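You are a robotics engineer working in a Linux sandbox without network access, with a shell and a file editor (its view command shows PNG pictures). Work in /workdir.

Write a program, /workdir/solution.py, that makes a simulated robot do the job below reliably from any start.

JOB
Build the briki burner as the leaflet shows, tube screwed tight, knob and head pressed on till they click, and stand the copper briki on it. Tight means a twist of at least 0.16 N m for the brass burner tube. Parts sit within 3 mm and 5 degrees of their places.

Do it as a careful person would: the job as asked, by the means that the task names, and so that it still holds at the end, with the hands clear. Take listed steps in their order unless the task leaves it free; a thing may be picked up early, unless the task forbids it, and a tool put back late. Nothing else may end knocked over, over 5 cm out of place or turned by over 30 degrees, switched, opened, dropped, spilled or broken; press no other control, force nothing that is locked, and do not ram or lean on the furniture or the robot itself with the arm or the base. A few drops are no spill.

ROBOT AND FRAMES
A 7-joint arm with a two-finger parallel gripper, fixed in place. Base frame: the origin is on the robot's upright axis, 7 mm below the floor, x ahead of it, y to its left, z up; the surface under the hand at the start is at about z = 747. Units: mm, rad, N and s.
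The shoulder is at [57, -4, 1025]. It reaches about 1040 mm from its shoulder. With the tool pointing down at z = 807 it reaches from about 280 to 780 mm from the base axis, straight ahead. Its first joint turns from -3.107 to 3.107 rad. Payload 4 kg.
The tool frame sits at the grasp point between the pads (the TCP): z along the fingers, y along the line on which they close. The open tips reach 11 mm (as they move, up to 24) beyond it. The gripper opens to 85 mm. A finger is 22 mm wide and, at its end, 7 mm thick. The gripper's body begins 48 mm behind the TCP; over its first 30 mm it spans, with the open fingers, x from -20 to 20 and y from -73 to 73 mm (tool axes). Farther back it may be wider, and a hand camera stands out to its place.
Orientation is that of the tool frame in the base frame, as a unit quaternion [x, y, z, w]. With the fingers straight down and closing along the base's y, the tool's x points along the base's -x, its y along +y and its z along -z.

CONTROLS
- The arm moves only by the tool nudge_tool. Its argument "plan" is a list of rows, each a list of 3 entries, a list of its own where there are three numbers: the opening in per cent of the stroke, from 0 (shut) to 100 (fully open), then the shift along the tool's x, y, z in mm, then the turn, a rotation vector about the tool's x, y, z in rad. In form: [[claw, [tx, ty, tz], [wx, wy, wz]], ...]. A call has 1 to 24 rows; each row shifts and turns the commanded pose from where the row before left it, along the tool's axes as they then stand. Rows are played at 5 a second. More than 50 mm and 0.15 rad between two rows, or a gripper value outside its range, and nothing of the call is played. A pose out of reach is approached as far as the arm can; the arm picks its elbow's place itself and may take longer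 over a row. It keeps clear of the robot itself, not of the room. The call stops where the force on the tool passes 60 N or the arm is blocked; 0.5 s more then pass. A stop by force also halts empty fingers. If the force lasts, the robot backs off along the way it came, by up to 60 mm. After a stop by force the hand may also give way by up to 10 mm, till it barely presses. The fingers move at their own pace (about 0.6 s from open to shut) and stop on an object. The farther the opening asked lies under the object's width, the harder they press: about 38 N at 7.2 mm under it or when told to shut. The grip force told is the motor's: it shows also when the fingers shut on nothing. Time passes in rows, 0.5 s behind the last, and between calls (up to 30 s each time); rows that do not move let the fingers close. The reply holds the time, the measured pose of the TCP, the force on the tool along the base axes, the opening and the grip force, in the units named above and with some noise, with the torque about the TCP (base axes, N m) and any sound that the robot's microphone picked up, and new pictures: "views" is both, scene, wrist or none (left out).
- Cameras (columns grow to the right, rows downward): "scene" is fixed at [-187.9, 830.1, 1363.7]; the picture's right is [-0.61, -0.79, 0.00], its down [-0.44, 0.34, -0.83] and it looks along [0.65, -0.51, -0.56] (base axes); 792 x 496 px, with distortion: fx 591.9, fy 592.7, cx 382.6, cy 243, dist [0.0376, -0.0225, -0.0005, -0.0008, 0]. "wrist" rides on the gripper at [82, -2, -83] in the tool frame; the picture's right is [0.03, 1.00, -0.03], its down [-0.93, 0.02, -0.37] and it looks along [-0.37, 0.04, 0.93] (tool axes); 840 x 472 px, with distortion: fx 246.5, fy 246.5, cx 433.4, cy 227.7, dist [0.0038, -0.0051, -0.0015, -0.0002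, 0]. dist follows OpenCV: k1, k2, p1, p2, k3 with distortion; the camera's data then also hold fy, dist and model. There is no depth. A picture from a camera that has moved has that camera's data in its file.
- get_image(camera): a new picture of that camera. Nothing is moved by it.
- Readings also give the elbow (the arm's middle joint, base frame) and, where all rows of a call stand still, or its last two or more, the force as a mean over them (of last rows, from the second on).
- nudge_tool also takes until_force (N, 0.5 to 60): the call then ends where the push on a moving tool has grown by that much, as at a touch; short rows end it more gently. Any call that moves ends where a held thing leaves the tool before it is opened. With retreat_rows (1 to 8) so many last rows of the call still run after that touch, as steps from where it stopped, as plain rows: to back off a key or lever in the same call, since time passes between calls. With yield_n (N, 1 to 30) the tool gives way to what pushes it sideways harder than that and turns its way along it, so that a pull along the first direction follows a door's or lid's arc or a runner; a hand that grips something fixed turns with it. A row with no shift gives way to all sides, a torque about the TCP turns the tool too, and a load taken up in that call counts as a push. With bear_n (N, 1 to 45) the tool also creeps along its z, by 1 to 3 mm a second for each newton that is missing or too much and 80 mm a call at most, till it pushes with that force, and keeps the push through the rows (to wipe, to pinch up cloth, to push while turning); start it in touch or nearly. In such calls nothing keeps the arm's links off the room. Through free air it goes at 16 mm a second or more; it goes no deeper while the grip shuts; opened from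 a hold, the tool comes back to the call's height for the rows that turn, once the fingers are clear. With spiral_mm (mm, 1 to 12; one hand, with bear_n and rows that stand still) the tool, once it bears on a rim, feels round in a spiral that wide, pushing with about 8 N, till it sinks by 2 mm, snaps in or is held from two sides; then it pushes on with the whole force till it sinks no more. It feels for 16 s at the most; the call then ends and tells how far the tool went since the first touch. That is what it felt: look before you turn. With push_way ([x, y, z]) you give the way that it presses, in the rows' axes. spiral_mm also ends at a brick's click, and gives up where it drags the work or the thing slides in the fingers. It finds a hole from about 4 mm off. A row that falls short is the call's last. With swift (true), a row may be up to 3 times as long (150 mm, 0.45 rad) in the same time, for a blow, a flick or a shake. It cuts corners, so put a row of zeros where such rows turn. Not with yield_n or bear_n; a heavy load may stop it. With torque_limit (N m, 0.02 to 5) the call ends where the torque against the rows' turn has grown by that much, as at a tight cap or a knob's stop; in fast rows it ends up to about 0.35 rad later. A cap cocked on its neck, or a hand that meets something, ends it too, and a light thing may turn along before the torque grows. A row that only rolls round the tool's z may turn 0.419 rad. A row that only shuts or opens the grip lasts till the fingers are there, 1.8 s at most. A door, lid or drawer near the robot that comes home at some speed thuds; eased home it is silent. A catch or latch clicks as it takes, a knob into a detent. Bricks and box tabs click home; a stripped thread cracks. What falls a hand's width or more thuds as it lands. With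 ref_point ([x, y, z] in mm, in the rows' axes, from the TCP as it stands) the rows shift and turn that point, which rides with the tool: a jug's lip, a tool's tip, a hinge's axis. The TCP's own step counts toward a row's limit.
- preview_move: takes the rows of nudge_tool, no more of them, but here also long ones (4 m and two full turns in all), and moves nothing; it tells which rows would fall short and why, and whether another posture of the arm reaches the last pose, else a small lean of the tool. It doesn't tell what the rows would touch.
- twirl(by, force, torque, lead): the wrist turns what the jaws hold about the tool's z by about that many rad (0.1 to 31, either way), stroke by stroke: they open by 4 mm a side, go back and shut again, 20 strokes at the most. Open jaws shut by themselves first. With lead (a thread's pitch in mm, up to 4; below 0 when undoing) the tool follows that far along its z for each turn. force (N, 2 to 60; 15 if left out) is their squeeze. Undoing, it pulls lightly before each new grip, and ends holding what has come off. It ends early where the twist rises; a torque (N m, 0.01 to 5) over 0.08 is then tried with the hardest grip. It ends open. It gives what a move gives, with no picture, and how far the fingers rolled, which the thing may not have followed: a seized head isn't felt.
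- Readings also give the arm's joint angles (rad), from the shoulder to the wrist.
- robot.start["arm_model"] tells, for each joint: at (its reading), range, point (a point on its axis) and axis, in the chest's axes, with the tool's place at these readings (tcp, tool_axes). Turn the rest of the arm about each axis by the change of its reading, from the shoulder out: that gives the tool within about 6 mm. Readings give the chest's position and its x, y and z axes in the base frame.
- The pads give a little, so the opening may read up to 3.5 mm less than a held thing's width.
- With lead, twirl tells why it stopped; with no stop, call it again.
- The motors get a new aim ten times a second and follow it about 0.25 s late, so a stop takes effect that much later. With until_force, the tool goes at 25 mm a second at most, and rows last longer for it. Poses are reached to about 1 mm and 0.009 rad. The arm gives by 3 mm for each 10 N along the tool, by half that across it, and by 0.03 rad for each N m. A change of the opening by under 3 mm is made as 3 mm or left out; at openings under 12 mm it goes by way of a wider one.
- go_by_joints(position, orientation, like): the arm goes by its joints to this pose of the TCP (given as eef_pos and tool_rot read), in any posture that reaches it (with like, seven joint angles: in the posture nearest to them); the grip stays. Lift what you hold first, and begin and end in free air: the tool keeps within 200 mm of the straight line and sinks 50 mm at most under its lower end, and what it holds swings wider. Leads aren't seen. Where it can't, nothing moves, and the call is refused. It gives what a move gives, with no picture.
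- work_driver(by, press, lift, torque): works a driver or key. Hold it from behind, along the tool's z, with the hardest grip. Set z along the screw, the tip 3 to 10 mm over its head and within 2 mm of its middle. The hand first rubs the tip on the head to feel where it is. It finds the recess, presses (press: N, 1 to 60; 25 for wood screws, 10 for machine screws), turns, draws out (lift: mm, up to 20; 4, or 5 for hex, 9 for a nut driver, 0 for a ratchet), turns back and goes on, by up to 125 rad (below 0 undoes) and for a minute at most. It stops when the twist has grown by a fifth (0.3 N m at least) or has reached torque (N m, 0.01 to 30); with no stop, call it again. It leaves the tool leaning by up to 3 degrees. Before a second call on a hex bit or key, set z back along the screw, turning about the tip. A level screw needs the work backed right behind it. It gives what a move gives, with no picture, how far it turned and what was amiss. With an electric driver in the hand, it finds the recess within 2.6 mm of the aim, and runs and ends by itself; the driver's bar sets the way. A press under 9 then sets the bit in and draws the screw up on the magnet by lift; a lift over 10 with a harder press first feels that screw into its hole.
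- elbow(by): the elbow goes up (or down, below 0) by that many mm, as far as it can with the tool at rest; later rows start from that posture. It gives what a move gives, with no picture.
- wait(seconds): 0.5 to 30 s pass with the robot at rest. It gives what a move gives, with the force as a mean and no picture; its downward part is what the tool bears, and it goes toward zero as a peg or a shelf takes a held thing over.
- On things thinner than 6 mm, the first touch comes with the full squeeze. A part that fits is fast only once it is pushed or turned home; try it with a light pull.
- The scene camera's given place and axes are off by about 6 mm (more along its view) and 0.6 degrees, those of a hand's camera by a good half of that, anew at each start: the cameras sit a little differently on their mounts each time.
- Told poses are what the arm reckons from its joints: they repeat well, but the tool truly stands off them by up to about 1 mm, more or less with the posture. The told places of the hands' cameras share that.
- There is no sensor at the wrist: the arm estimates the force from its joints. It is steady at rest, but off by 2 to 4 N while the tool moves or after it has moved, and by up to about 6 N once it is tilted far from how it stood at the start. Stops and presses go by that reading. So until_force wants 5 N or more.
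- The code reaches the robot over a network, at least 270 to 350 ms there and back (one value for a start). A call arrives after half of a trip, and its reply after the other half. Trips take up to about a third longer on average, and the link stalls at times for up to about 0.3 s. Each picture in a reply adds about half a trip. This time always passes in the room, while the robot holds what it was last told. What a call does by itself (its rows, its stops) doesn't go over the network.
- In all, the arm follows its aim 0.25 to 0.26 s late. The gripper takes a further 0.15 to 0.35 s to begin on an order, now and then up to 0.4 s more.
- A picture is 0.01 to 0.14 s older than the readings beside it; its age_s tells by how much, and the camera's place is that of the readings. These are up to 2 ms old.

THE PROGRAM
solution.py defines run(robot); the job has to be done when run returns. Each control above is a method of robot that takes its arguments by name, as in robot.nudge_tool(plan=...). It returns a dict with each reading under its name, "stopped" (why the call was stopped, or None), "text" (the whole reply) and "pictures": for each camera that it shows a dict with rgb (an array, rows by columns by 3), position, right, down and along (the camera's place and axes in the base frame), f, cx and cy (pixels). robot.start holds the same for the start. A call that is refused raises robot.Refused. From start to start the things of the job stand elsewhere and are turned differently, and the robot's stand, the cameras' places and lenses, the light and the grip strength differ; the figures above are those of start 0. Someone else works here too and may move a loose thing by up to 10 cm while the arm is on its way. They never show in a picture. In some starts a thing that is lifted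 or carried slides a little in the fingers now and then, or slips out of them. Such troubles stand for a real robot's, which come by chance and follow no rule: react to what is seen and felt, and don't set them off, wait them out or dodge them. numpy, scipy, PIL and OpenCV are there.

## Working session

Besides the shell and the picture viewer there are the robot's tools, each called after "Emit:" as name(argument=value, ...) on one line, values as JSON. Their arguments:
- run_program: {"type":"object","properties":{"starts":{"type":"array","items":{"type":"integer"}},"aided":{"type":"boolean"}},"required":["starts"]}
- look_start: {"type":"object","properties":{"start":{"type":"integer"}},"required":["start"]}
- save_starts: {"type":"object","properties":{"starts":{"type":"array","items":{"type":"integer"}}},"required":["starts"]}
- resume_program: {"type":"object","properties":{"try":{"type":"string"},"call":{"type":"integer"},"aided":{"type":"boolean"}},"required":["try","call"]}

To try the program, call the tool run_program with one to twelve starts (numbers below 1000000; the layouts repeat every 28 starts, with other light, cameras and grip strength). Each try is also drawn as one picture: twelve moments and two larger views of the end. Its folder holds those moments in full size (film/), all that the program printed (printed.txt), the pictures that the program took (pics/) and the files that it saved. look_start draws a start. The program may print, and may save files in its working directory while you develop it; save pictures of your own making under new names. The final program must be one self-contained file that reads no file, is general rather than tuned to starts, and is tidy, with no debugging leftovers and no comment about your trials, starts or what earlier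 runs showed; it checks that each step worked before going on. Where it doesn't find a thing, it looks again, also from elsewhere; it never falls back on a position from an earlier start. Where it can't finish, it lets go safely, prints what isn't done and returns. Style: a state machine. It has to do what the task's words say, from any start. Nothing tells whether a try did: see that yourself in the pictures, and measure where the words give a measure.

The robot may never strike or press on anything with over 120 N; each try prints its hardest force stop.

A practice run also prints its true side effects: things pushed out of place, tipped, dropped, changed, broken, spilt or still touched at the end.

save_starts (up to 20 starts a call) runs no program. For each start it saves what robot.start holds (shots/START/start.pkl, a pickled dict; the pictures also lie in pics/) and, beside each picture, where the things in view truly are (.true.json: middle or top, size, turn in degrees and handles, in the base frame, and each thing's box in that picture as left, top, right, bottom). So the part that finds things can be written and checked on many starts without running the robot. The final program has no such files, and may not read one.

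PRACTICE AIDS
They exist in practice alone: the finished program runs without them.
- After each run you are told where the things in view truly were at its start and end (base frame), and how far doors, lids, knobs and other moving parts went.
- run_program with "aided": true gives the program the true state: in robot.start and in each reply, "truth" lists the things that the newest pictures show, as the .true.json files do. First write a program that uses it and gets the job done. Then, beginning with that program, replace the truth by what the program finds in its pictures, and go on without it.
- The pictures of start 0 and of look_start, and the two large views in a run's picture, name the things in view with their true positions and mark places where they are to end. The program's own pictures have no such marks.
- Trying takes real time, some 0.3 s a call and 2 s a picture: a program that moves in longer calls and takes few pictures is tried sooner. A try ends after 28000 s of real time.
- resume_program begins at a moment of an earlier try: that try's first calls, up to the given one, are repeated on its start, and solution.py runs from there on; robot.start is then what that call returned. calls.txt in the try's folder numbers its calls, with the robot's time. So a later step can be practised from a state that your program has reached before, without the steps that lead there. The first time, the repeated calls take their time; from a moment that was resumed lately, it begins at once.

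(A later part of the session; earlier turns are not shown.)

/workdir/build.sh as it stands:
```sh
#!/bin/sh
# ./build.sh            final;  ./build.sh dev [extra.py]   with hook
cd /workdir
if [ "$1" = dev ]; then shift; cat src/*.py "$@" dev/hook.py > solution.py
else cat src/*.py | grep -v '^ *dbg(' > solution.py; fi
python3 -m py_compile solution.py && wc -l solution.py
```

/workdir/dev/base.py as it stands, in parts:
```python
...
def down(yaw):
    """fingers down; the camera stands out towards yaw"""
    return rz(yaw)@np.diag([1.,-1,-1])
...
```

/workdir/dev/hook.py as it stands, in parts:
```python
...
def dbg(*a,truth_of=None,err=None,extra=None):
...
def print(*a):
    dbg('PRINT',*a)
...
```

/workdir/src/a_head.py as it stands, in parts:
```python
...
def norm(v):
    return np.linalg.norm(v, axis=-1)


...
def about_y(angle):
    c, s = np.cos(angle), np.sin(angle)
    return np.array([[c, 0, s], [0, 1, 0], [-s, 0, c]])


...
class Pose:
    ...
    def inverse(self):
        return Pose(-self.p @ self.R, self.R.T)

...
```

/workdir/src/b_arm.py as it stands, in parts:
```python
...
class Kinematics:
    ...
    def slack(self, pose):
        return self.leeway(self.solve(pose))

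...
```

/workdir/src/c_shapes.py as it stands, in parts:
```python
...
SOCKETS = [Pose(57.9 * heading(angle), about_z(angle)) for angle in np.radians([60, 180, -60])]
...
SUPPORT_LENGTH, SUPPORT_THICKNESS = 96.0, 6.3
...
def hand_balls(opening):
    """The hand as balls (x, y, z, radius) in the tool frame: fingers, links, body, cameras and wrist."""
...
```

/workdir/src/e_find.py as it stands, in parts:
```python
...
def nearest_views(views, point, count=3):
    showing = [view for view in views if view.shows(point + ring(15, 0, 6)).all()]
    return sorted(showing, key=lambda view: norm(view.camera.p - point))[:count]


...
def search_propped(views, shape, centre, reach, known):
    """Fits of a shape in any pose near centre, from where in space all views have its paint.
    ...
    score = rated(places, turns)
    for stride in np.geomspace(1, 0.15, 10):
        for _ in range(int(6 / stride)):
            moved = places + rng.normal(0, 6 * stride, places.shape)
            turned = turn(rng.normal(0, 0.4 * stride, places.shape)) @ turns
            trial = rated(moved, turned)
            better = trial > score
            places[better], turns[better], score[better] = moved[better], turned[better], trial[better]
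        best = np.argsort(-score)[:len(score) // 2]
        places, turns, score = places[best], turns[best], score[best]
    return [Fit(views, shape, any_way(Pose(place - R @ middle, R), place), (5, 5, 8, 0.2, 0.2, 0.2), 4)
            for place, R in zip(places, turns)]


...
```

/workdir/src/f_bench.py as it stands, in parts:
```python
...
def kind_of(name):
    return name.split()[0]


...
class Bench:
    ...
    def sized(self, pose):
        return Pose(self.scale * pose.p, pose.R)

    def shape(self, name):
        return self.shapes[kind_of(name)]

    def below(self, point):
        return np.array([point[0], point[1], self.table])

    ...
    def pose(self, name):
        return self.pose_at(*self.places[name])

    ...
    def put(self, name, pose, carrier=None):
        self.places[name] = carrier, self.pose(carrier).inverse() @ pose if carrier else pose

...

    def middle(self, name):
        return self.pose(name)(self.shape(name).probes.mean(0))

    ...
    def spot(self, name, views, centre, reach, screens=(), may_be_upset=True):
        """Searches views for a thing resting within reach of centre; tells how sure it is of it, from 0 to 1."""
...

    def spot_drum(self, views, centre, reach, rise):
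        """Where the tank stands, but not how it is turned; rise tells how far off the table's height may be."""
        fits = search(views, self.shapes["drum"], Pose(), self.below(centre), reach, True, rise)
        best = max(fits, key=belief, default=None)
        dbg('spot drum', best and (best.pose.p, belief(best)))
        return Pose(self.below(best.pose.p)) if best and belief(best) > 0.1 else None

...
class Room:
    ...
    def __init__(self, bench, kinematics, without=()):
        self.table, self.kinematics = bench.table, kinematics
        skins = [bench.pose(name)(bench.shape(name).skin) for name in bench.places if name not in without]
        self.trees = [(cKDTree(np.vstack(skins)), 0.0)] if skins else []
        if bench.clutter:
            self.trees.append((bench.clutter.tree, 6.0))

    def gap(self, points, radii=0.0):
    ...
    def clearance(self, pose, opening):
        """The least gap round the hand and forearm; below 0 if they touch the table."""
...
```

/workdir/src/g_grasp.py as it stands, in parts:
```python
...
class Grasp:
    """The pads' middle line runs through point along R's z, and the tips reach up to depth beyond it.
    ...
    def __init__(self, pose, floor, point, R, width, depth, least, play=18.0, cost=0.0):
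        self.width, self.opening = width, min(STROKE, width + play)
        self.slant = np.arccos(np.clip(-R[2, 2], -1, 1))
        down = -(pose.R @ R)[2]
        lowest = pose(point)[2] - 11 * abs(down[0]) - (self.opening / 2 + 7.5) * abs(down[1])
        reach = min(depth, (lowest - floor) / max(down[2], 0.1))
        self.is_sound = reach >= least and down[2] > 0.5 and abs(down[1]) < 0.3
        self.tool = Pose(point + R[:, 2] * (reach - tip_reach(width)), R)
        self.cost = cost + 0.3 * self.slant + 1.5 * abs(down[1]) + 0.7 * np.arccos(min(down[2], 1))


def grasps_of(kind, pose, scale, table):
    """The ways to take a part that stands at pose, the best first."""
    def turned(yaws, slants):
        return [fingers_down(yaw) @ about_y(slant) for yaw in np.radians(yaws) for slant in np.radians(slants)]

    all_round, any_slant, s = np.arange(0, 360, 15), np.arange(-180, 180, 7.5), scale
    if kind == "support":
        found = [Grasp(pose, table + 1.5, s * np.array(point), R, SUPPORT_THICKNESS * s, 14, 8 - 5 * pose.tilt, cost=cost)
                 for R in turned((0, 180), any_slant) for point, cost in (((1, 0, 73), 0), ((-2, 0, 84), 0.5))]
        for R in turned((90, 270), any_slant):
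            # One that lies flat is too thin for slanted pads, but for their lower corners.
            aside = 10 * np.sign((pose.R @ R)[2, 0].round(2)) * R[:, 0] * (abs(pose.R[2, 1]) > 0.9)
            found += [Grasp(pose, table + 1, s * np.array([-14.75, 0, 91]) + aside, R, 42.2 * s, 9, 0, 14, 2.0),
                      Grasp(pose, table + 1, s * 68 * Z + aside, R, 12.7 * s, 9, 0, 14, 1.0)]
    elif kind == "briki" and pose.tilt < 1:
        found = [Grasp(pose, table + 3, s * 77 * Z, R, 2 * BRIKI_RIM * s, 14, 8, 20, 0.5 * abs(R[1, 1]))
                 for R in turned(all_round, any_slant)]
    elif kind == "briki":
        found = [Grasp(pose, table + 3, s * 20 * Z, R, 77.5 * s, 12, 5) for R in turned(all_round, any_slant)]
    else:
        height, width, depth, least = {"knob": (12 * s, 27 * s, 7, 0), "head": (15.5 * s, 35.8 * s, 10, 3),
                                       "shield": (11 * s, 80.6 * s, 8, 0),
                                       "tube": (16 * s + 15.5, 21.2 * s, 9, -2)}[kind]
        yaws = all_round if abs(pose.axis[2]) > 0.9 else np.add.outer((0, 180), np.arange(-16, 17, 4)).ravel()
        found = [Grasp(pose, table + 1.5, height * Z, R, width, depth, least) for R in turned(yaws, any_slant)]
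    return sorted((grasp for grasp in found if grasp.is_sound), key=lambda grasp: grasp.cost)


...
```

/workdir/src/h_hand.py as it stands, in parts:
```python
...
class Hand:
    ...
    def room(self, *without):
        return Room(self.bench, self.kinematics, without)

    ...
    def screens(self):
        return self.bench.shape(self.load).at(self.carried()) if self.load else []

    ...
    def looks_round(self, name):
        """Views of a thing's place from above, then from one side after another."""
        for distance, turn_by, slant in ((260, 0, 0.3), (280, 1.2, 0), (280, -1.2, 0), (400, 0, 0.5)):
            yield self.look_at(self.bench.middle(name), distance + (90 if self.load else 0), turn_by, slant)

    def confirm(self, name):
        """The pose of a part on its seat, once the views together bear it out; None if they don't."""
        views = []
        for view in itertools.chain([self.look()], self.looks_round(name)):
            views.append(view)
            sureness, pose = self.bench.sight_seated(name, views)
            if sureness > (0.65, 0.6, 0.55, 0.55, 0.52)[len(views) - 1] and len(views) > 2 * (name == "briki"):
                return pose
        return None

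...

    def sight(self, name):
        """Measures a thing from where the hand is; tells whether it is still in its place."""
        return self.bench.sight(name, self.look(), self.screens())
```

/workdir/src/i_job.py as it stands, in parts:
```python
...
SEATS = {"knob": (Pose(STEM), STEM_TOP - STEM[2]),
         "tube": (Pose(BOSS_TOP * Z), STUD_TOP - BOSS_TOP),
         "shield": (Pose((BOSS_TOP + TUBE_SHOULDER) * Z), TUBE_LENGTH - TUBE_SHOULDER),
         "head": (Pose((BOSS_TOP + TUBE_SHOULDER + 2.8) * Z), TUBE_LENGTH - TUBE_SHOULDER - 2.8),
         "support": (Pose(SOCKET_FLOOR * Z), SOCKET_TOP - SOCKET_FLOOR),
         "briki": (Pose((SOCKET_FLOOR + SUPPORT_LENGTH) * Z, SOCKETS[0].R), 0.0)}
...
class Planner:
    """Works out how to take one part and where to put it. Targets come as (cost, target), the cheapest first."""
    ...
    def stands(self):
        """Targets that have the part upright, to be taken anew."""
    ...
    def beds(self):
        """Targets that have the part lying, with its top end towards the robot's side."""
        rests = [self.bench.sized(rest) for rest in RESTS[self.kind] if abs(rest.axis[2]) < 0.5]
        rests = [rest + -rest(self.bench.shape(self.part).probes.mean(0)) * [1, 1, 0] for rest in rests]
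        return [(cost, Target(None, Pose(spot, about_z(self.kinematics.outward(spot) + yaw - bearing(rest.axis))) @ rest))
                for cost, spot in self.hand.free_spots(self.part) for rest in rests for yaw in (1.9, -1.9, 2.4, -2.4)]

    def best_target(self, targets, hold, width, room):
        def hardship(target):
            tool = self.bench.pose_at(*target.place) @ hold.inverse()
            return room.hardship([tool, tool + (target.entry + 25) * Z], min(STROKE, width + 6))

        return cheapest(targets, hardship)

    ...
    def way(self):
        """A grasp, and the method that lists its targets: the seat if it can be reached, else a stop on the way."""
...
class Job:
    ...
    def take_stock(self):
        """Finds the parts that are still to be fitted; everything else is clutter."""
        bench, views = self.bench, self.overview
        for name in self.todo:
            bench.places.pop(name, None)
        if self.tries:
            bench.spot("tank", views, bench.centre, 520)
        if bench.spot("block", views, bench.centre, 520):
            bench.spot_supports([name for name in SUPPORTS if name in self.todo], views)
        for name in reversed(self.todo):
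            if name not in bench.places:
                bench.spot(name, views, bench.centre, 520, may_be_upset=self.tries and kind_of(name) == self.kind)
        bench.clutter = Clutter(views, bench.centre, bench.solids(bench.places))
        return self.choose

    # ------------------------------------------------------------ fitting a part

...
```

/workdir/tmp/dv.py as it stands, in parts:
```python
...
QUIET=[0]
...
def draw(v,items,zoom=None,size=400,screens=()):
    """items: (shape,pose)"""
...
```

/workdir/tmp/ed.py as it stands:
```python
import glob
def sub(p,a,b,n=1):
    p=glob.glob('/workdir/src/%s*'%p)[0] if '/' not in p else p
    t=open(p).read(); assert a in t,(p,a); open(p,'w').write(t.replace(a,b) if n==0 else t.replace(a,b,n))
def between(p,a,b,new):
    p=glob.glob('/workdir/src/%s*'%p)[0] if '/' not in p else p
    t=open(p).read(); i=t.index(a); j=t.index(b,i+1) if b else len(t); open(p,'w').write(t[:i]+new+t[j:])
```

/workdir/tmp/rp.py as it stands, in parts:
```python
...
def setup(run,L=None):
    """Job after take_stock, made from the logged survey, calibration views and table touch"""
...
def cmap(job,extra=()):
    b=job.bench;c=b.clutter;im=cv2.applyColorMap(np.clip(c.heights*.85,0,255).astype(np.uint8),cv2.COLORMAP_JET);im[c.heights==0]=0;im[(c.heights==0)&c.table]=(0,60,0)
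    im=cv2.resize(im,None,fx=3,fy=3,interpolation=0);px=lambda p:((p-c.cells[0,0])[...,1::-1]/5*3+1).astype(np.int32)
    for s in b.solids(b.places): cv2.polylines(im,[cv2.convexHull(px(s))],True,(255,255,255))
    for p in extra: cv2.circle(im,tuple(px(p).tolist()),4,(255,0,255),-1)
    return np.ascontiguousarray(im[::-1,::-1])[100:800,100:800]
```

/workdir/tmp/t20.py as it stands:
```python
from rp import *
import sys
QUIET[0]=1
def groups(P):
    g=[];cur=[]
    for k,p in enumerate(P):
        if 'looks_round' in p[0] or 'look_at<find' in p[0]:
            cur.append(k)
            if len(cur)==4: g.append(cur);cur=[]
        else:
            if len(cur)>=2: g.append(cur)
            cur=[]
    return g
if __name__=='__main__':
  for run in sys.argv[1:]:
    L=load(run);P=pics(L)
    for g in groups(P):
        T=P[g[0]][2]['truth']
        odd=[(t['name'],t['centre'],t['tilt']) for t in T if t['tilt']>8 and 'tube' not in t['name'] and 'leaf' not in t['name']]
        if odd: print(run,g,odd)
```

```bash
cd /workdir/tmp; cat > t21.py <<'E'
from rp import *
import sys
QUIET[0]=1
job,L,P,V=setup('031_start83');b=job.bench
print({k:b.middle(k).round() for k in b.places})
views=[V(k) for k in (76,77,78,79)]
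ims=[]
for name,nv in (('support 1',2),('support 1',3),('support 1',4),('support 2',3)):
    c=b.below(b.middle(name))
    known=np.vstack([b.pose(n)(b.shape(n).skin) for n in b.places if n!=name])
    if name=='support 2': known=np.vstack([known,best.pose(b.shape(name).skin)])
    t=time.time();fits=search_propped(views[:nv],b.shape(name),c,150,known);print(name,nv,'t %.1f'%(time.time()-t))
    cc=b.shape(name).corners;cc=(cc.max(0)+cc.min(0))/2
    for f in fits: print('  ',f.pose(cc).round(1),'tilt %.0f'%np.degrees(f.pose.tilt),'yz %.2f'%f.pose.R[2,1],'q %.2f in %.2f sh %.2f'%(f.quality,f.inside,f.shown),'low %.1f'%(f.pose(b.shape(name).corners)[:,2].min()-b.table))
    best=max(fits,key=lambda f:f.quality*f.inside)
    ims.append(np.hstack([draw(v,[(b.shape(name),best.pose)],size=300) for v in views]))
cv2.imwrite('a.jpg',np.vstack(ims[1::2]))
E
OMP_NUM_THREADS=1 python3 t21.py
```

```text
{'tank': array([422., 437., 769.]), 'block': array([685., 359., 762.]), 'support 1': array([653., 380., 797.]), 'support 2': array([681., 354., 797.]), 'support 3': array([709., 329., 797.]), 'briki': array([530., 268., 776.]), 'head': array([283., 291., 753.]), 'shield': array([364., 594., 753.]), 'tube': array([233., 500., 754.]), 'knob': array([187., 445., 750.])}
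support 1 2 t 1.2
   [633.1 356.7 758.7] tilt 89 yz 0.00 q 0.97 in 0.99 sh 1.00 low -1.0
   [633.1 356.7 758.7] tilt 89 yz 0.00 q 0.97 in 0.99 sh 1.00 low -1.0
   [633.1 356.7 758.7] tilt 89 yz 0.00 q 0.97 in 0.99 sh 1.00 low -1.0
   [633.1 356.7 758.7] tilt 89 yz 0.00 q 0.97 in 0.99 sh 1.00 low -1.0
   [633.1 356.7 758.7] tilt 89 yz 0.00 q 0.96 in 0.99 sh 1.00 low -1.0
   [633.1 356.7 758.7] tilt 89 yz 0.00 q 0.97 in 0.99 sh 1.00 low -1.0
   [634.3 356.9 758.4] tilt 89 yz 0.05 q 0.88 in 0.97 sh 1.00 low -1.4
   [634.3 356.9 758.5] tilt 89 yz 0.05 q 0.88 in 0.97 sh 1.00 low -1.4
support 1 3 t 1.4
   [633.  356.9 759.4] tilt 88 yz 0.01 q 0.96 in 0.99 sh 1.00 low 0.2
   [633.  356.9 759.4] tilt 88 yz 0.01 q 0.96 in 0.99 sh 1.00 low 0.2
   [633.  356.9 759.4] tilt 88 yz 0.01 q 0.96 in 0.99 sh 1.00 low 0.2
   [633.  356.9 759.4] tilt 88 yz 0.01 q 0.96 in 0.99 sh 1.00 low 0.2
   [633.  356.9 759.4] tilt 88 yz 0.01 q 0.96 in 0.99 sh 1.00 low 0.2
   [633.  356.9 759.4] tilt 88 yz 0.01 q 0.96 in 0.99 sh 1.00 low 0.2
   [633.  356.9 759.4] tilt 88 yz 0.01 q 0.96 in 0.99 sh 1.00 low 0.2
   [633.  356.9 759.4] tilt 88 yz 0.01 q 0.96 in 0.99 sh 1.00 low 0.2
support 1 4 t 1.6
   [633.  357.  759.3] tilt 88 yz 0.01 q 0.95 in 0.99 sh 1.00 low 0.1
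   [633.  357.  759.3] tilt 88 yz 0.01 q 0.95 in 0.99 sh 1.00 low 0.1
   [633.  357.  759.3] tilt 88 yz 0.01 q 0.95 in 0.99 sh 1.00 low 0.1
   [633.  357.  759.3] tilt 88 yz 0.01 q 0.95 in 0.99 sh 1.00 low 0.1
   [633.  357.  759.3] tilt 88 yz 0.01 q 0.95 in 0.99 sh 1.00 low 0.1
   [633.  357.  759.3] tilt 88 yz 0.01 q 0.95 in 0.99 sh 1.00 low 0.1
   [633.  357.  759.3] tilt 88 yz 0.01 q 0.95 in 0.99 sh 1.00 low 0.1
   [633.  357.  759.3] tilt 88 yz 0.01 q 0.95 in 0.99 sh 1.00 low 0.1
support 2 3 t 1.4
   [674.6 345.9 791.3] tilt 4 yz -0.02 q 0.89 in 0.99 sh 1.00 low 7.3
   [674.6 345.9 791.3] tilt 4 yz -0.02 q 0.89 in 0.99 sh 1.00 low 7.3
   [674.6 345.9 791.3] tilt 4 yz -0.02 q 0.89 in 0.99 sh 1.00 low 7.3
   [674.6 345.9 791.3] tilt 4 yz -0.02 q 0.89 in 0.99 sh 1.00 low 7.3
   [674.6 345.9 791.3] tilt 4 yz -0.02 q 0.89 in 0.99 sh 1.00 low 7.3
   [674.6 345.9 791.3] tilt 4 yz -0.02 q 0.89 in 0.99 sh 1.00 low 7.3
   [674.6 345.9 791.3] tilt 4 yz -0.02 q 0.89 in 0.99 sh 1.00 low 7.3
   [674.6 345.9 791.3] tilt 4 yz -0.02 q 0.89 in 0.99 sh 1.00 low 7.3
```

View /workdir/tmp/a.jpg

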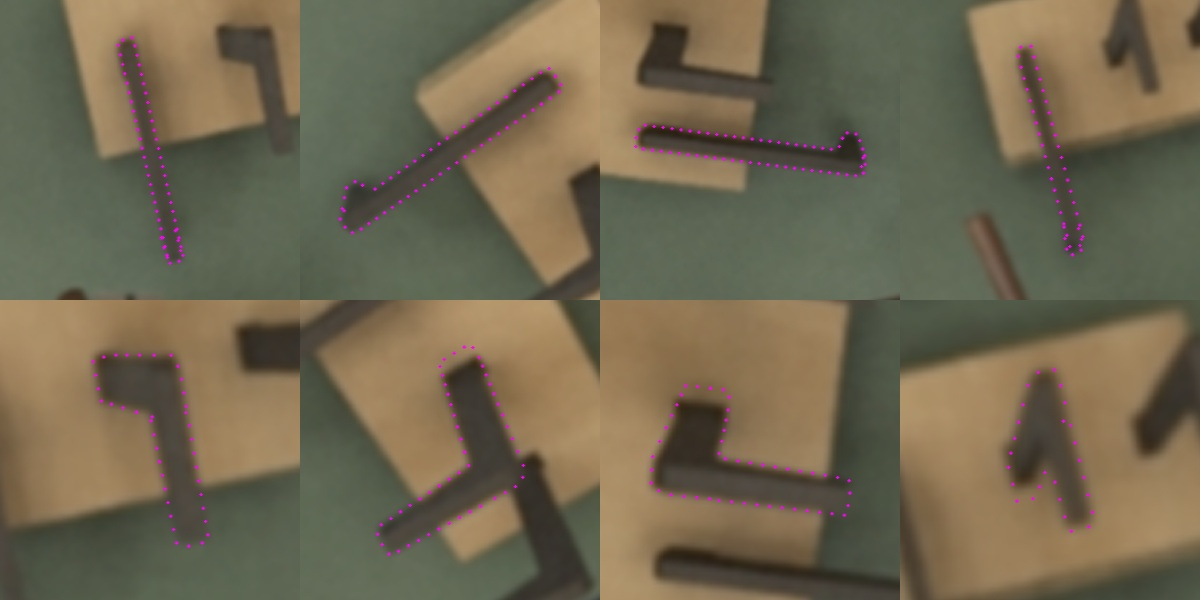

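```bash
cd /workdir/tmp; nproc; cat > t22.py <<'E'
from rp import *
from t20 import groups
import sys
QUIET[0]=1
run=sys.argv[1]
job,L,P,V=setup(run);b=job.bench
G=groups(P)
if len(G)>5: G=G[::len(G)//4]
for g in G:
    views=[V(k) for k in g]
    T={}
    for k in g:
        for t in P[k][2]['truth']: T[(t['name'],tuple(np.round(np.array(t['centre'])/8)))]=t
    T=list(T.values())
    cam=views[0].camera;d=views[0].tool.R@about_y(-.3)[:,2];c=cam.p+d*(b.table+30-cam.p[2])/d[2];c=b.below(c)
    for kind in ('support','head','knob','tube','shield','briki'):
        near=[t for t in T if t['name'].endswith(kind) and norm((t['centre']-c)[:2])<190]
        fits=search_propped(views,b.shapes[kind],c,150,np.zeros((1,3)))
        f=max(fits,key=lambda f:f.quality*f.inside);cc=b.shapes[kind].corners;m=f.pose((cc.max(0)+cc.min(0))/2)
        t=min(T,key=lambda t:norm(m-t['centre']))
        print(run,g[0],len(g),kind,'PRESENT' if near else 'absent','%.2f sh %.2f'%(f.quality*f.inside,f.shown),'tilt %.0f'%np.degrees(f.pose.tilt),'->',t['name'][-8:],(m-t['centre']).round(),t['tilt'],flush=True)
E
for r in 031_start83 030_start81 027_start64 031_start84 030_start78 031_start79; do OMP_NUM_THREADS=1 python3 t22.py $r > t22_$r.txt 2>&1 & done; wait; cat t22_*.txt | sort -k4,4 -k6,6r | awk '{n[$4]++; if($6>0.33) print}' | cut -c1-130
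```

```text
2
031_start83 106 4 briki PRESENT 0.84 sh 0.90 tilt 0 -> er briki [-0. -0.  0.] 0
031_start84 49 4 briki absent 0.52 sh 1.00 tilt 1 -> lve knob [-58. -35.  -8.] 0
031_start84 19 4 briki PRESENT 0.46 sh 0.87 tilt 1 -> lve knob [-81.  -7.  -7.] 0
031_start79 79 4 head PRESENT 0.81 sh 1.00 tilt 9 -> ner head [ 1. -1.  2.] 0
030_start81 44 3 head PRESENT 0.63 sh 1.00 tilt 88 -> ner head [ 3. -3. -0.] 83
031_start84 49 4 head PRESENT 0.62 sh 1.00 tilt 65 -> ner head [ 1. -1.  5.] 0
031_start83 106 4 head PRESENT 0.50 sh 1.00 tilt 49 -> ner head [-0. -2.  4.] 0
031_start83 56 4 head absent 0.45 sh 1.00 tilt 103 -> ner head [ 2.  4. 11.] 0
031_start79 105 4 head absent 0.44 sh 1.00 tilt 99 -> ts block [-33.  44.   8.] 0
031_start83 14 2 head PRESENT 0.42 sh 1.00 tilt 79 -> ner tube [ 1.  0. -1.] 98
027_start64 79 4 head absent 0.39 sh 0.77 tilt 84 -> er briki [-66.  -5. -33.] 0
027_start64 49 2 head absent 0.38 sh 1.00 tilt 68 -> er briki [-80.  -1. -12.] 0
031_start79 130 4 head PRESENT 0.38 sh 1.00 tilt 103 -> ts block [-35.  43.   6.] 0
027_start64 53 2 head PRESENT 0.35 sh 1.00 tilt 65 -> er briki [-87.  -2.  -2.] 0
031_start83 39 4 head absent 0.34 sh 1.00 tilt 76 -> ner tube [ -1.  -0. -10.] 0
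031_start83 76 4 head absent 0.34 sh 1.00 tilt 93 -> ts block [-16.  46.   5.] 0
031_start83 39 4 knob PRESENT 0.89 sh 1.00 tilt 8 -> lve knob [-0.  1.  2.] 0
027_start64 53 2 knob PRESENT 0.72 sh 1.00 tilt 69 -> lve knob [-0. -1. -0.] 0
031_start79 105 4 knob PRESENT 0.72 sh 1.00 tilt 5 -> lve knob [ 0. -0.  0.] 0
031_start83 14 2 knob PRESENT 0.71 sh 1.00 tilt 65 -> lve knob [-0.  0.  2.] 0
031_start84 19 4 knob PRESENT 0.61 sh 1.00 tilt 61 -> lve knob [ 1.  2. -1.] 0
031_start79 19 4 knob PRESENT 0.59 sh 1.00 tilt 76 -> lve knob [-0. -1. -1.] 0
030_start78 14 2 knob PRESENT 0.49 sh 1.00 tilt 104 -> lve knob [ 1. -2.  3.] 0
027_start64 61 4 knob absent 0.45 sh 1.00 tilt 87 -> ts block [-34. -38. -15.] 0
027_start64 67 4 knob absent 0.45 sh 1.00 tilt 88 ->  support [  4. -12. -41.] 4
027_start64 85 4 knob absent 0.42 sh 1.00 tilt 85 ->  support [  4. -13. -46.] 4
030_start81 44 3 knob absent 0.40 sh 1.00 tilt 86 -> er briki [-100.  -65.  -13.] 0
031_start79 130 4 knob PRESENT 0.40 sh 1.00 tilt 90 -> ner head [ 0. 28. 31.] 0
027_start64 73 4 knob absent 0.39 sh 1.00 tilt 87 -> ts block [-34. -37. -12.] 0
031_start84 105 4 knob PRESENT 0.39 sh 1.00 tilt 87 -> lve knob [-1. -2.  3.] 0
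027_start64 79 4 knob absent 0.37 sh 1.00 tilt 84 -> ts block [-34. -38. -15.] 0
030_start81 32 4 knob absent 0.34 sh 1.00 tilt 82 -> ough lid [-5.  6. -4.] 0
031_start79 51 4 shield PRESENT 0.84 sh 1.00 tilt 2 -> d shield [ 0. -1.  2.] 0
031_start83 56 4 shield PRESENT 0.82 sh 1.00 tilt 1 -> d shield [-0.  0.  2.] 0
030_start81 44 3 shield absent 0.64 sh 0.98 tilt 98 -> ner head [-73.  15. 128.] 83
031_start79 105 4 shield absent 0.52 sh 0.67 tilt 116 ->  support [131.  79. -16.] 6
031_start83 14 2 shield absent 0.51 sh 0.09 tilt 130 -> d shield [-57. -42. 108.] 0
031_start83 76 4 shield absent 0.50 sh 0.97 tilt 105 ->  support [ 22. 134.  11.] 88
031_start79 130 4 shield PRESENT 0.47 sh 1.00 tilt 114 ->  support [113. 142. -69.] 2
031_start84 105 4 shield PRESENT 0.46 sh 0.87 tilt 120 ->  support [101.  51.  12.] 0
030_start78 36 4 shield PRESENT 0.44 sh 0.61 tilt 82 -> ner tube [-41. -84.   8.] 0
030_start81 32 4 shield absent 0.42 sh 0.86 tilt 57 -> er sieve [ -8. -51.  25.] 0
031_start84 49 4 shield PRESENT 0.41 sh 1.00 tilt 116 ->  leaflet [ -42.  -94. -132.] 0
031_start84 77 4 shield PRESENT 0.41 sh 1.00 tilt 116 ->  leaflet [ -97.  -59. -101.] 0
031_start79 19 4 shield absent 0.38 sh 0.90 tilt 116 ->  leaflet [-129.   -3.  -80.] 0
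030_start78 14 2 shield absent 0.35 sh 0.85 tilt 96 -> lve knob [107. -46.  34.] 0
030_start78 36 4 support PRESENT 0.98 sh 1.00 tilt 5 ->  support [ 2. -1. -4.] 3
031_start83 76 4 support PRESENT 0.94 sh 1.00 tilt 88 ->  support [-0. -0.  0.] 88
027_start64 49 2 support PRESENT 0.85 sh 1.00 tilt 72 ->  support [0. 0. 0.] 71
031_start83 106 4 support PRESENT 0.84 sh 1.00 tilt 2 ->  support [-0. -0. -1.] 2
031_start84 105 4 support PRESENT 0.84 sh 1.00 tilt 0 ->  support [ 0.  0. -1.] 0
031_start84 77 4 support PRESENT 0.83 sh 1.00 tilt 1 ->  support [ 0. -1. -1.] 1
031_start79 79 4 support PRESENT 0.80 sh 1.00 tilt 1 ->  support [ 0.  0. -1.] 0
027_start64 67 4 support PRESENT 0.67 sh 0.96 tilt 174 ->  support [  4. -17.   5.] 4
027_start64 73 4 support PRESENT 0.66 sh 0.99 tilt 174 ->  support [  4. -18.   1.] 4
027_start64 79 4 support PRESENT 0.65 sh 0.97 tilt 174 ->  support [  4. -17.   3.] 4
027_start64 61 4 support PRESENT 0.57 sh 1.00 tilt 177 ->  support [-1. -8.  6.] 4
030_start81 44 3 support absent 0.52 sh 1.00 tilt 171 -> er briki [-78. -72.  -9.] 0
027_start64 85 4 support PRESENT 0.51 sh 1.00 tilt 177 ->  support [-1. -8.  6.] 4
031_start79 130 4 support PRESENT 0.43 sh 1.00 tilt 99 -> ts block [-45.  19.  25.] 0
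031_start84 49 4 support PRESENT 0.40 sh 1.00 tilt 14 -> er briki [ -0.  11. -33.] 0
030_start78 14 2 support PRESENT 0.39 sh 1.00 tilt 51 -> er briki [-25.  24.  32.] 0
027_start64 53 2 support PRESENT 0.34 sh 1.00 tilt 150 -> lve knob [-11.  -5.  17.] 0
031_start83 39 4 tube PRESENT 0.89 sh 1.00 tilt 1 -> ner tube [-0. -0.  3.] 0
031_start83 14 2 tube PRESENT 0.88 sh 0.92 tilt 105 -> ner tube [0. 0. 2.] 98
031_start84 19 4 tube PRESENT 0.76 sh 1.00 tilt 98 -> ner tube [ 0.  0. -1.] 98
031_start84 49 4 tube PRESENT 0.68 sh 1.00 tilt 21 -> ner head [ 7. -6. 27.] 0
031_start83 56 4 tube PRESENT 0.64 sh 1.00 tilt 25 -> ner head [ 6.  6. 23.] 0
031_start83 106 4 tube PRESENT 0.63 sh 1.00 tilt 173 -> d shield [ -1.   2. -10.] 0
031_start79 79 4 tube PRESENT 0.62 sh 1.00 tilt 171 -> d shield [  1.   2. -12.] 0
031_start84 105 4 tube PRESENT 0.57 sh 1.00 tilt 171 -> d shield [ -1.   3. -11.] 0
030_start78 14 2 tube PRESENT 0.50 sh 0.93 tilt 28 -> er briki [-13.  32.  63.] 0
031_start79 130 4 tube PRESENT 0.45 sh 1.00 tilt 27 -> ts block [-35.  49.  14.] 0
027_start64 49 2 tube absent 0.41 sh 1.00 tilt 172 -> er briki [-82.  -3.   3.] 0
031_start84 77 4 tube PRESENT 0.41 sh 1.00 tilt 174 -> ner tube [ 4. -1.  9.] 0
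027_start64 61 4 tube absent 0.39 sh 0.85 tilt 129 -> er briki [-68. -11. -32.] 0
027_start64 79 4 tube absent 0.39 sh 0.85 tilt 129 -> er briki [-70. -11. -28.] 0
027_start64 85 4 tube absent 0.38 sh 0.82 tilt 128 -> er briki [-75. -14. -18.] 0
027_start64 53 2 tube PRESENT 0.37 sh 1.00 tilt 27 -> er briki [-114.   10.   71.] 0
027_start64 67 4 tube absent 0.36 sh 0.88 tilt 131 -> er briki [-68. -13. -32.] 0
027_start64 73 4 tube absent 0.36 sh 0.85 tilt 129 -> er briki [-69. -11. -31.] 0
030_start81 44 3 tube absent 0.36 sh 1.00 tilt 15 -> ner head [ 3.  1. -1.] 83
031_start83 76 4 tube absent 0.36 sh 1.00 tilt 97 -> ts block [-6. 38.  7.] 0
031_start79 105 4 tube absent 0.34 sh 1.00 tilt 10 ->  support [-40.  -3.  -3.] 6
```

```bash
cd /workdir/tmp; python3 - <<'E'
from ed import *
sub('e_','''        best = np.argsort(-score)[:len(score) // 2]
        places, turns, score = places[best], turns[best], score[best]
''','''        order = np.argsort(-score)
        unlike = np.unique(np.rint(np.c_[places / 30, turns[..., 0], turns[..., 2]])[order], True, axis=0)[1]
        best = order[np.sort(unlike)[:len(score) // 2 + 8]]
        places, turns, score = places[best], turns[best], score[best]
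''')
E
sed -i "s/for kind in ('support','head','knob','tube','shield','briki')/for kind in ('support','tube')/" t22.py; rm t22_*.txt
time (for r in 031_start83 030_start81 027_start64 031_start84 026_start64 031_start79; do OMP_NUM_THREADS=1 python3 t22.py $r > t22_$r.txt 2>&1 & done; wait); cat t22_*.txt | sort -k4,4 -k6,6r | awk '{n[$4]++; if($6>0.45) print}' | cut -c1-130
```

```text
026_start64 44 2 support PRESENT 0.94 sh 0.80 tilt 72 ->  support [-0.  2. -1.] 71
031_start83 76 4 support PRESENT 0.94 sh 1.00 tilt 88 ->  support [-0. -0.  0.] 88
027_start64 61 4 support PRESENT 0.93 sh 1.00 tilt 3 ->  support [-0. -1. -1.] 4
027_start64 85 4 support PRESENT 0.91 sh 1.00 tilt 4 ->  support [-1. -1. -2.] 4
027_start64 49 2 support PRESENT 0.87 sh 1.00 tilt 73 ->  support [-0.  1.  1.] 71
031_start83 106 4 support PRESENT 0.84 sh 1.00 tilt 1 ->  support [-1. -0. -1.] 2
031_start84 105 4 support PRESENT 0.83 sh 1.00 tilt 1 ->  support [ 0.  0. -1.] 0
031_start84 77 4 support PRESENT 0.82 sh 1.00 tilt 1 ->  support [ 0. -1. -1.] 1
027_start64 53 2 support PRESENT 0.79 sh 1.00 tilt 83 ->  support [ 0. -1.  9.] 90
031_start79 79 4 support PRESENT 0.79 sh 1.00 tilt 2 ->  support [ 0.  1. -1.] 0
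027_start64 73 4 support PRESENT 0.69 sh 1.00 tilt 2 ->  support [-0. -1. -2.] 4
027_start64 67 4 support PRESENT 0.68 sh 1.00 tilt 2 ->  support [-1. -1. -3.] 4
027_start64 79 4 support PRESENT 0.64 sh 0.96 tilt 174 ->  support [  5. -17.   9.] 4
030_start81 44 3 support absent 0.52 sh 1.00 tilt 157 -> er briki [-72. -78.  -6.] 0
031_start79 130 4 support PRESENT 0.51 sh 1.00 tilt 2 ->  support [-0. -2.  1.] 0
031_start83 14 2 tube PRESENT 0.90 sh 0.92 tilt 105 -> ner tube [0. 0. 2.] 98
031_start83 39 4 tube PRESENT 0.88 sh 1.00 tilt 1 -> ner tube [-0. -0.  3.] 0
031_start84 19 4 tube PRESENT 0.76 sh 1.00 tilt 98 -> ner tube [ 0. -0.  0.] 98
031_start84 49 4 tube PRESENT 0.69 sh 1.00 tilt 151 -> ner head [-4.  7. -9.] 0
031_start79 79 4 tube PRESENT 0.62 sh 1.00 tilt 171 -> d shield [  0.   2. -12.] 0
031_start83 106 4 tube PRESENT 0.62 sh 1.00 tilt 173 -> d shield [ -1.   2. -10.] 0
031_start83 56 4 tube PRESENT 0.62 sh 1.00 tilt 26 -> ner head [ 6.  6. 23.] 0
031_start84 105 4 tube PRESENT 0.57 sh 1.00 tilt 171 -> d shield [ -1.   3. -11.] 0
031_start84 77 4 tube PRESENT 0.53 sh 1.00 tilt 154 -> d shield [10. -2. -4.] 0
027_start64 49 2 tube absent 0.48 sh 1.00 tilt 15 -> er briki [-88.  -5.  31.] 0
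031_start79 130 4 tube PRESENT 0.46 sh 1.00 tilt 176 -> ts block [-36.  49.  13.] 0
real	3m8.435s
user	6m0.996s
sys	0m2.590s
```

```bash
cd /workdir/tmp; python3 - <<'E'
from ed import *
sub('f_','''    def spot_drum(''','''    def spot_propped(self, name, views, centre):
        """Searches views for a long thing that leans or lies on another near centre; tells whether it is there."""
        views = nearest_views(views, centre, 4)
        if kind_of(name) not in ("support", "tube") or len(views) < 3:
            return False
        fits = search_propped(views, self.shape(name), self.below(centre), 170, self.skins([name]))
        sureness, pose = max(((fit.quality * fit.inside * (fit.shown > 0.7), fit.pose) for fit in fits), key=by_rating)
        dbg('propped', name, pose.p, round(np.degrees(pose.tilt)), '%.2f' % sureness, err=(self, name, pose))
        if sureness > 0.7:
            self.put(name, pose)
        return sureness > 0.7

    def spot_drum(''')
sub('f_','''    def middle(self''','''    def skins(self, without):
        """Points on the surfaces of all things but the named ones."""
        return np.vstack([self.pose(name)(self.shape(name).skin) for name in self.places if name not in without])

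    def middle(self''')
sub('f_','''        skins = [bench.pose(name)(bench.shape(name).skin) for name in bench.places if name not in without]
        self.trees = [(cKDTree(np.vstack(skins)), 0.0)] if skins else []
        if bench.clutter:
            self.trees.append((bench.clutter.tree, 6.0))
''','''        self.trees = [(cKDTree(bench.skins(without)), 0.0), (bench.clutter.tree, 6.0)]
''')
sub('f_','''        return np.vstack([self.pose(name)(self.shape(name).skin) for name in self.places if name not in without])''',
'''        skins = [self.pose(name)(self.shape(name).skin) for name in self.places if name not in without]
        return np.vstack([np.zeros((0, 3)), *skins])''')
between('h_','''        views = []
        for view in self.looks_round(name):''','''    def sight(self''','''        bench, views, centre = self.bench, [], self.bench.middle(name)
        for view in self.looks_round(name):
            views.append(view)
            sureness = bench.spot(name, views[-1:] if self.load else views, bench.middle(name), 200, self.screens())
            if sureness < 0.5 and bench.spot_propped(name, views, centre):
                return True
            if sureness > (0.7, 0.5, 0.35, 0)[len(views) - 1]:
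                return True
        return False

''')
sub('i_','''                bench.spot(name, views, bench.centre, 520, may_be_upset=self.tries and kind_of(name) == self.kind)
''','''                bench.spot(name, views, bench.centre, 520, may_be_upset=self.tries and kind_of(name) == self.kind)
        for name, prop in itertools.product(self.todo, ("block", "tank", "briki")):
            if name not in bench.places and prop in bench.places:
                bench.spot_propped(name, views, bench.middle(prop))
''')
E
cat > t23.py <<'E'
from rp import *
job,L,P,V=setup('031_start83');b=job.bench
job.overview=[V(k) for k in range(80,86)];job.tries=3
for n in ('knob','tube','shield','head'):
    job.todo.remove(n);b.places[n]=('tank',b.sized(SEATS[n][0]))
job.planner=Planner(job.hand,'support 1')
print('----');t=time.time();job.take_stock();print(time.time()-t,{k:b.middle(k).round() for k in b.places})
for n,k in (('support 1',0),('support 2',1)): b.places[n]=('tank',b.sized(SOCKETS[k]@SEATS['support'][0]))
pl=Planner(job.hand,'support 3');t=time.time();g,tg=pl.way();print(tg.__name__,time.time()-t,g.width,g.slant,(b.pose('support 3')@g.tool).axis)
E
OMP_NUM_THREADS=1 python3 t23.py | sed -n '/----/,$p' | cut -c1-200
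```

```text
----
spot drum (array([417.44, 436.53, 741.36]), np.float64(0.3004581803221104))
tank [ 0.91  0.11  0.   -0.05] q 1.00 n 119 shown 0.65
tank [ 0.87  0.11  0.   -0.  ] q 1.00 n 118 shown 0.65
spot block [([684.0, 357.0, 741.0], 0, 0.87), ([684.0, 357.0, 741.0], 0, 0.87), ([684.0, 358.0, 741.0], 0, 0.8)]
slots [0.84 0.97 0.2 ]
spot briki [([526.0, 263.0, 741.0], 0, 0.65), ([526.0, 264.0, 741.0], 0, 0.42)]
spot support 3 []
propped support 3 [662.5  389.73 768.66] 88 0.88
24.28938603401184 {'tank': array([417., 438., 769.]), 'block': array([685., 359., 762.]), 'head': array([418., 437., 853.]), 'shield': array([418., 437., 850.]), 'tube': array([419., 437., 818.]), 'kn
grasp inf None
grasp 0.90 ('0.13', array([ 0.45,  1.16,  0.  ,  0.61, -0.05,  1.25,  0.4 ]))
grasp 1.11 ('0.13', array([ 0.45,  1.15,  0.  ,  0.63, -0.05,  1.24,  0.4 ]))
grasp 0.82 ('0.13', array([ 0.5 ,  1.11,  0.  ,  0.72, -0.05,  1.19,  0.35]))
grasp 1.06 ('0.13', array([ 0.5 ,  1.1 ,  0.  ,  0.74, -0.05,  1.18,  0.35]))
grasp 0.81 ('0.13', array([ 0.55,  1.07,  0.  ,  0.81, -0.04,  1.14,  0.3 ]))
grasp 1.06 ('0.13', array([ 0.55,  1.07,  0.  ,  0.82, -0.04,  1.13,  0.3 ]))
grasp inf None
grasp inf NoneTraceback (most recent call last):
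  File "/workdir/tmp/t23.py", line 9, in <module>
    pl=Planner(job.hand,'support 3');t=time.time();g,tg=pl.way();print(tg.__name__,time.time()-t,g.width,g.slant,(b.pose('support 3')@g.tool).axis)
                                                        ~~~~~~^^
  File "/workdir/src/i_job.py", line 98, in way
    raise Setback("there is no way to take it")
dv.Setback: there is no way to take it
```

```bash
cd /workdir/tmp; cat > t24.py <<'E'
from rp import *
import os
QUIET[0]=1
job,L,P,V=setup('031_start83');b=job.bench
job.overview=[V(k) for k in range(80,86)];job.tries=3
for n in ('knob','tube','shield','head'):
    job.todo.remove(n);b.places[n]=('tank',b.sized(SEATS[n][0]))
job.planner=Planner(job.hand,'support 1');job.take_stock()
for n,k in (('support 1',0),('support 2',1)): b.places[n]=('tank',b.sized(SOCKETS[k]@SEATS['support'][0]))
pl=Planner(job.hand,'support 3');room=pl.room();pose=b.pose('support 3');K=job.kinematics
print({k:b.middle(k).round() for k in b.places})
cv2.imwrite('a.jpg',cmap(job))
st=pl.stands();bd=pl.beds();print(len(st),len(bd))
for g in grasps_of('support',pose,b.scale,b.table):
    tool=pose@g.tool;balls=hand_balls(round(g.opening));pts=tool(balls[:,:3])
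    d={n:round(float((cKDTree(b.pose(n)(b.shape(n).skin)).query(pts)[0]-balls[:,3]).min())) for n in('block','briki')}
    d['cl']=round(float((b.clutter.tree.query(pts)[0]-balls[:,3]).min()))
    print('%.2f sl %.2f'%(g.cost,g.slant),'slack %.2f %.2f'%(K.slack(tool),K.slack(tool+45*Z)),'clr %.0f %.0f'%(room.clearance(tool,g.opening),room.clearance(tool+45*Z,g.opening)),d,'%.1f %.1f'%(pl.best_target(st,g.tool.inverse(),g.width,room)[0],pl.best_target(bd,g.tool.inverse(),g.width,room)[0]))
E
OMP_NUM_THREADS=1 python3 t24.py | awk 'NR<3||NR%2' | cut -c1-400
```

```text
{'tank': array([417., 438., 769.]), 'block': array([685., 359., 762.]), 'head': array([418., 437., 853.]), 'shield': array([418., 437., 850.]), 'tube': array([419., 437., 818.]), 'knob': array([396., 398., 796.]), 'support 1': array([443., 394., 833.]), 'support 2': array([443., 479., 833.]), 'briki': array([529., 268., 776.]), 'support 3': array([630., 353., 768.])}
6 128
0.52 sl 1.44 slack 0.13 0.13 clr 0 3 {'block': 11, 'briki': 0, 'cl': 112} 1.2 0.4
0.52 sl 1.57 slack 0.09 0.10 clr -1 4 {'block': 12, 'briki': -1, 'cl': 101} 1.2 0.4
0.57 sl 1.31 slack 0.21 0.20 clr 0 3 {'block': 9, 'briki': 0, 'cl': 109} 1.1 0.4
0.62 sl 1.18 slack 0.27 0.33 clr -1 2 {'block': 8, 'briki': -1, 'cl': 93} 1.1 0.4
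0.65 sl 1.70 slack 0.08 0.08 clr -1 5 {'block': 12, 'briki': -1, 'cl': 84} inf 0.4
0.67 sl 1.05 slack 0.07 0.15 clr -16 1 {'block': 7, 'briki': -16, 'cl': 81} 1.1 0.4
0.72 sl 0.92 slack 0.02 0.03 clr -27 -0 {'block': 6, 'briki': -27, 'cl': 68} 1.3 0.4
0.78 sl 0.79 slack 0.20 0.13 clr -26 -5 {'block': 6, 'briki': -26, 'cl': 59} 1.6 0.4
0.78 sl 1.83 slack -0.22 -0.22 clr 1 6 {'block': 13, 'briki': 2, 'cl': 66} inf 0.4
0.83 sl 0.65 slack 0.01 0.12 clr -29 -22 {'block': 8, 'briki': -29, 'cl': 48} 1.6 0.3
0.88 sl 0.52 slack -0.10 -0.04 clr -1 -24 {'block': 9, 'briki': -27, 'cl': 41} 1.3 0.3
0.91 sl 1.96 slack -0.22 -0.22 clr -8 2 {'block': 12, 'briki': 9, 'cl': -2} inf 0.5
1.02 sl 1.44 slack 0.71 0.80 clr -0 2 {'block': 21, 'briki': 0, 'cl': 72} inf 0.3
1.02 sl 1.57 slack 0.71 0.67 clr -1 2 {'block': 22, 'briki': -1, 'cl': 54} inf 0.3
1.04 sl 2.09 slack -0.22 -0.25 clr -20 -3 {'block': 12, 'briki': 15, 'cl': -14} inf 0.6
1.07 sl 1.31 slack 0.47 0.57 clr -1 2 {'block': 19, 'briki': -1, 'cl': 89} inf 0.3
1.12 sl 1.18 slack 0.24 0.34 clr -1 2 {'block': 18, 'briki': -1, 'cl': 107} 2.1 0.3
1.15 sl 1.70 slack 0.08 0.08 clr -1 3 {'block': 22, 'briki': -1, 'cl': 91} inf 0.4
1.17 sl 1.05 slack 0.05 0.13 clr -18 1 {'block': 17, 'briki': -18, 'cl': 74} 1.1 0.4
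1.17 sl 2.23 slack -0.29 -0.34 clr -5 -5 {'block': 10, 'briki': 20, 'cl': 5} inf 0.7
1.22 sl 0.92 slack 0.03 0.03 clr -0 1 {'block': 16, 'briki': 0, 'cl': 85} 1.4 0.4
1.28 sl 0.79 slack 0.20 0.15 clr -29 -7 {'block': 15, 'briki': -29, 'cl': 52} 1.6 0.4
1.28 sl 1.83 slack -0.22 -0.22 clr -1 3 {'block': 22, 'briki': -1, 'cl': 73} inf 0.4
1.30 sl 2.36 slack -0.39 -0.44 clr -41 -19 {'block': 9, 'briki': 25, 'cl': -35} inf 0.9
1.33 sl 0.65 slack -0.01 0.09 clr -1 -24 {'block': 16, 'briki': -25, 'cl': 46} 1.5 0.3
1.38 sl 0.52 slack 0.42 0.40 clr -30 -1 {'block': 16, 'briki': -30, 'cl': 41} 1.3 0.4
1.41 sl 1.96 slack -0.22 -0.22 clr -2 3 {'block': 20, 'briki': 0, 'cl': 56} inf 0.6
1.43 sl 2.49 slack -0.48 -0.53 clr -49 -49 {'block': 5, 'briki': 29, 'cl': -43} inf 1.1
1.54 sl 2.09 slack -0.22 -0.24 clr -3 -2 {'block': 17, 'briki': 8, 'cl': 39} inf 0.7
1.67 sl 2.23 slack -0.29 -0.34 clr -4 -5 {'block': 12, 'briki': 15, 'cl': 12} inf 0.7
1.80 sl 2.36 slack -0.38 -0.43 clr -35 -10 {'block': 7, 'briki': 20, 'cl': -29} inf 0.9
1.93 sl 2.49 slack -0.47 -0.52 clr -45 -48 {'block': 3, 'briki': 26, 'cl': -39} inf 1.0
```

View /workdir/tmp/a.jpg

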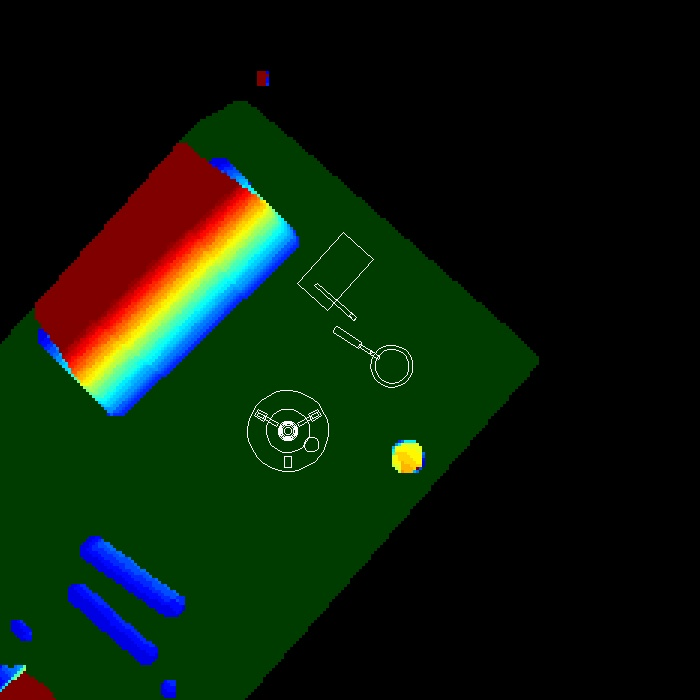

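```bash
cd /workdir/tmp; python3 - <<'E'
from ed import *
between('g_','''        found = [Grasp(pose, table + 1.5, s * np.array(point)''','''        for R in turned((90, 270)''','''        holds = (((1, 0, 73), 14, 0), ((-2, 0, 84), 14, 0.5), ((0, 0, 73), 2, 1), ((0, 0, 45), 2, 1.5), ((0, 0, 20), 2, 2))
        found = [Grasp(pose, table + 1.5, s * np.array(point), R, SUPPORT_THICKNESS * s, depth, 8 - 7 * pose.tilt, 18, cost)
                 for R in turned((0, 180), any_slant) for point, depth, cost in holds]
''')
sub('g_','''            found += [Grasp(pose, table + 1, s * np.array([-14.75, 0, 91]) + aside, R, 42.2 * s, 9, 0, 14, 2.0),
                      Grasp(pose, table + 1, s * 68 * Z + aside, R, 12.7 * s, 9, 0, 14, 1.0)]
''','''            holds = (((0, 0, 68), 12.7, 9, 1), ((0, 0, 68), 12.7, 0.5, 1.5), ((-14.75, 0, 91), 42.2, 9, 2),
                     ((0, 0, 25), 12.7, 9, 2.5))
            found += [Grasp(pose, table + 1, s * np.array(point) + aside, R, width * s, depth, 0, 14, cost)
                      for point, width, depth, cost in holds]
''')
sub('g_',"and abs(down[1]) < 0.3","and abs(down[1]) < (0.7 if width < 15 else 0.3)")
E
OMP_NUM_THREADS=1 python3 t23.py | tail -3 | cut -c1-200
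```

```text
grasp inf None
grasp 4.46 ('1.44', array([ 0.55,  1.05,  0.  ,  0.97, -0.02,  1.04,  0.31]))
beds 1.6797611713409424 5.661403902264739 1.4398966328953218 [ 0.07  0.06 -1.  ]
```

```bash
cd /workdir; cat tmp/p1.py; ./build.sh dev; grep -n "left the tool\|^ *23[0-9]\|^ *24[0-3]" runs/031_start83/calls.txt | cut -c1-150 | head -20
```

```text
from rp import *
import dv
job,L,P,V=setup('026_start64');b=job.bench
print([ (k,[ (r.p[2].round(1)) for r in v]) for k,v in RESTS.items()])
for n in SUPPORTS[1:]: del b.places[n]
for n in ('support 1','head','shield','knob','briki'):
    old=b.places[n]
    for rest in RESTS[kind_of(n)][n!='support 1':]:
        for yaw in (0.6,2.2,3.7):
            b.put(n,Pose([500,330,b.table] if n!='briki' else [600,330,b.table],about_z(yaw))@b.sized(rest));pl=Planner(job.hand,n);QUIET[0]=1;t=time.time()
            try: g,tg=pl.way();print(n,'tilt %.0f yaw %.1f'%(np.degrees(rest.tilt),yaw),tg.__name__,'slant %.2f w %.0f  %.1fs'%(g.slant,g.width,time.time()-t))
            except Setback as e: print(n,'tilt %.0f yaw %.1f'%(np.degrees(rest.tilt),yaw),e)
    b.places[n]=old
2025 solution.py
230:230 626.6 s get_image
231:231 628.8 s nudge_tool
232:232 633.6 s go_by_joints
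233:233 633.9 s get_image
234:234 635.6 s nudge_tool
235:235 635.9 s get_image
236:236 637.4 s nudge_tool
237:237 640.6 s nudge_tool
238:238 642.4 s nudge_tool
239:239 644.5 s nudge_tool
240:240 645.3 s nudge_tool
241:241 647.8 s nudge_tool
242:242 651.1 s go_by_joints
243:243 651.4 s get_image
```

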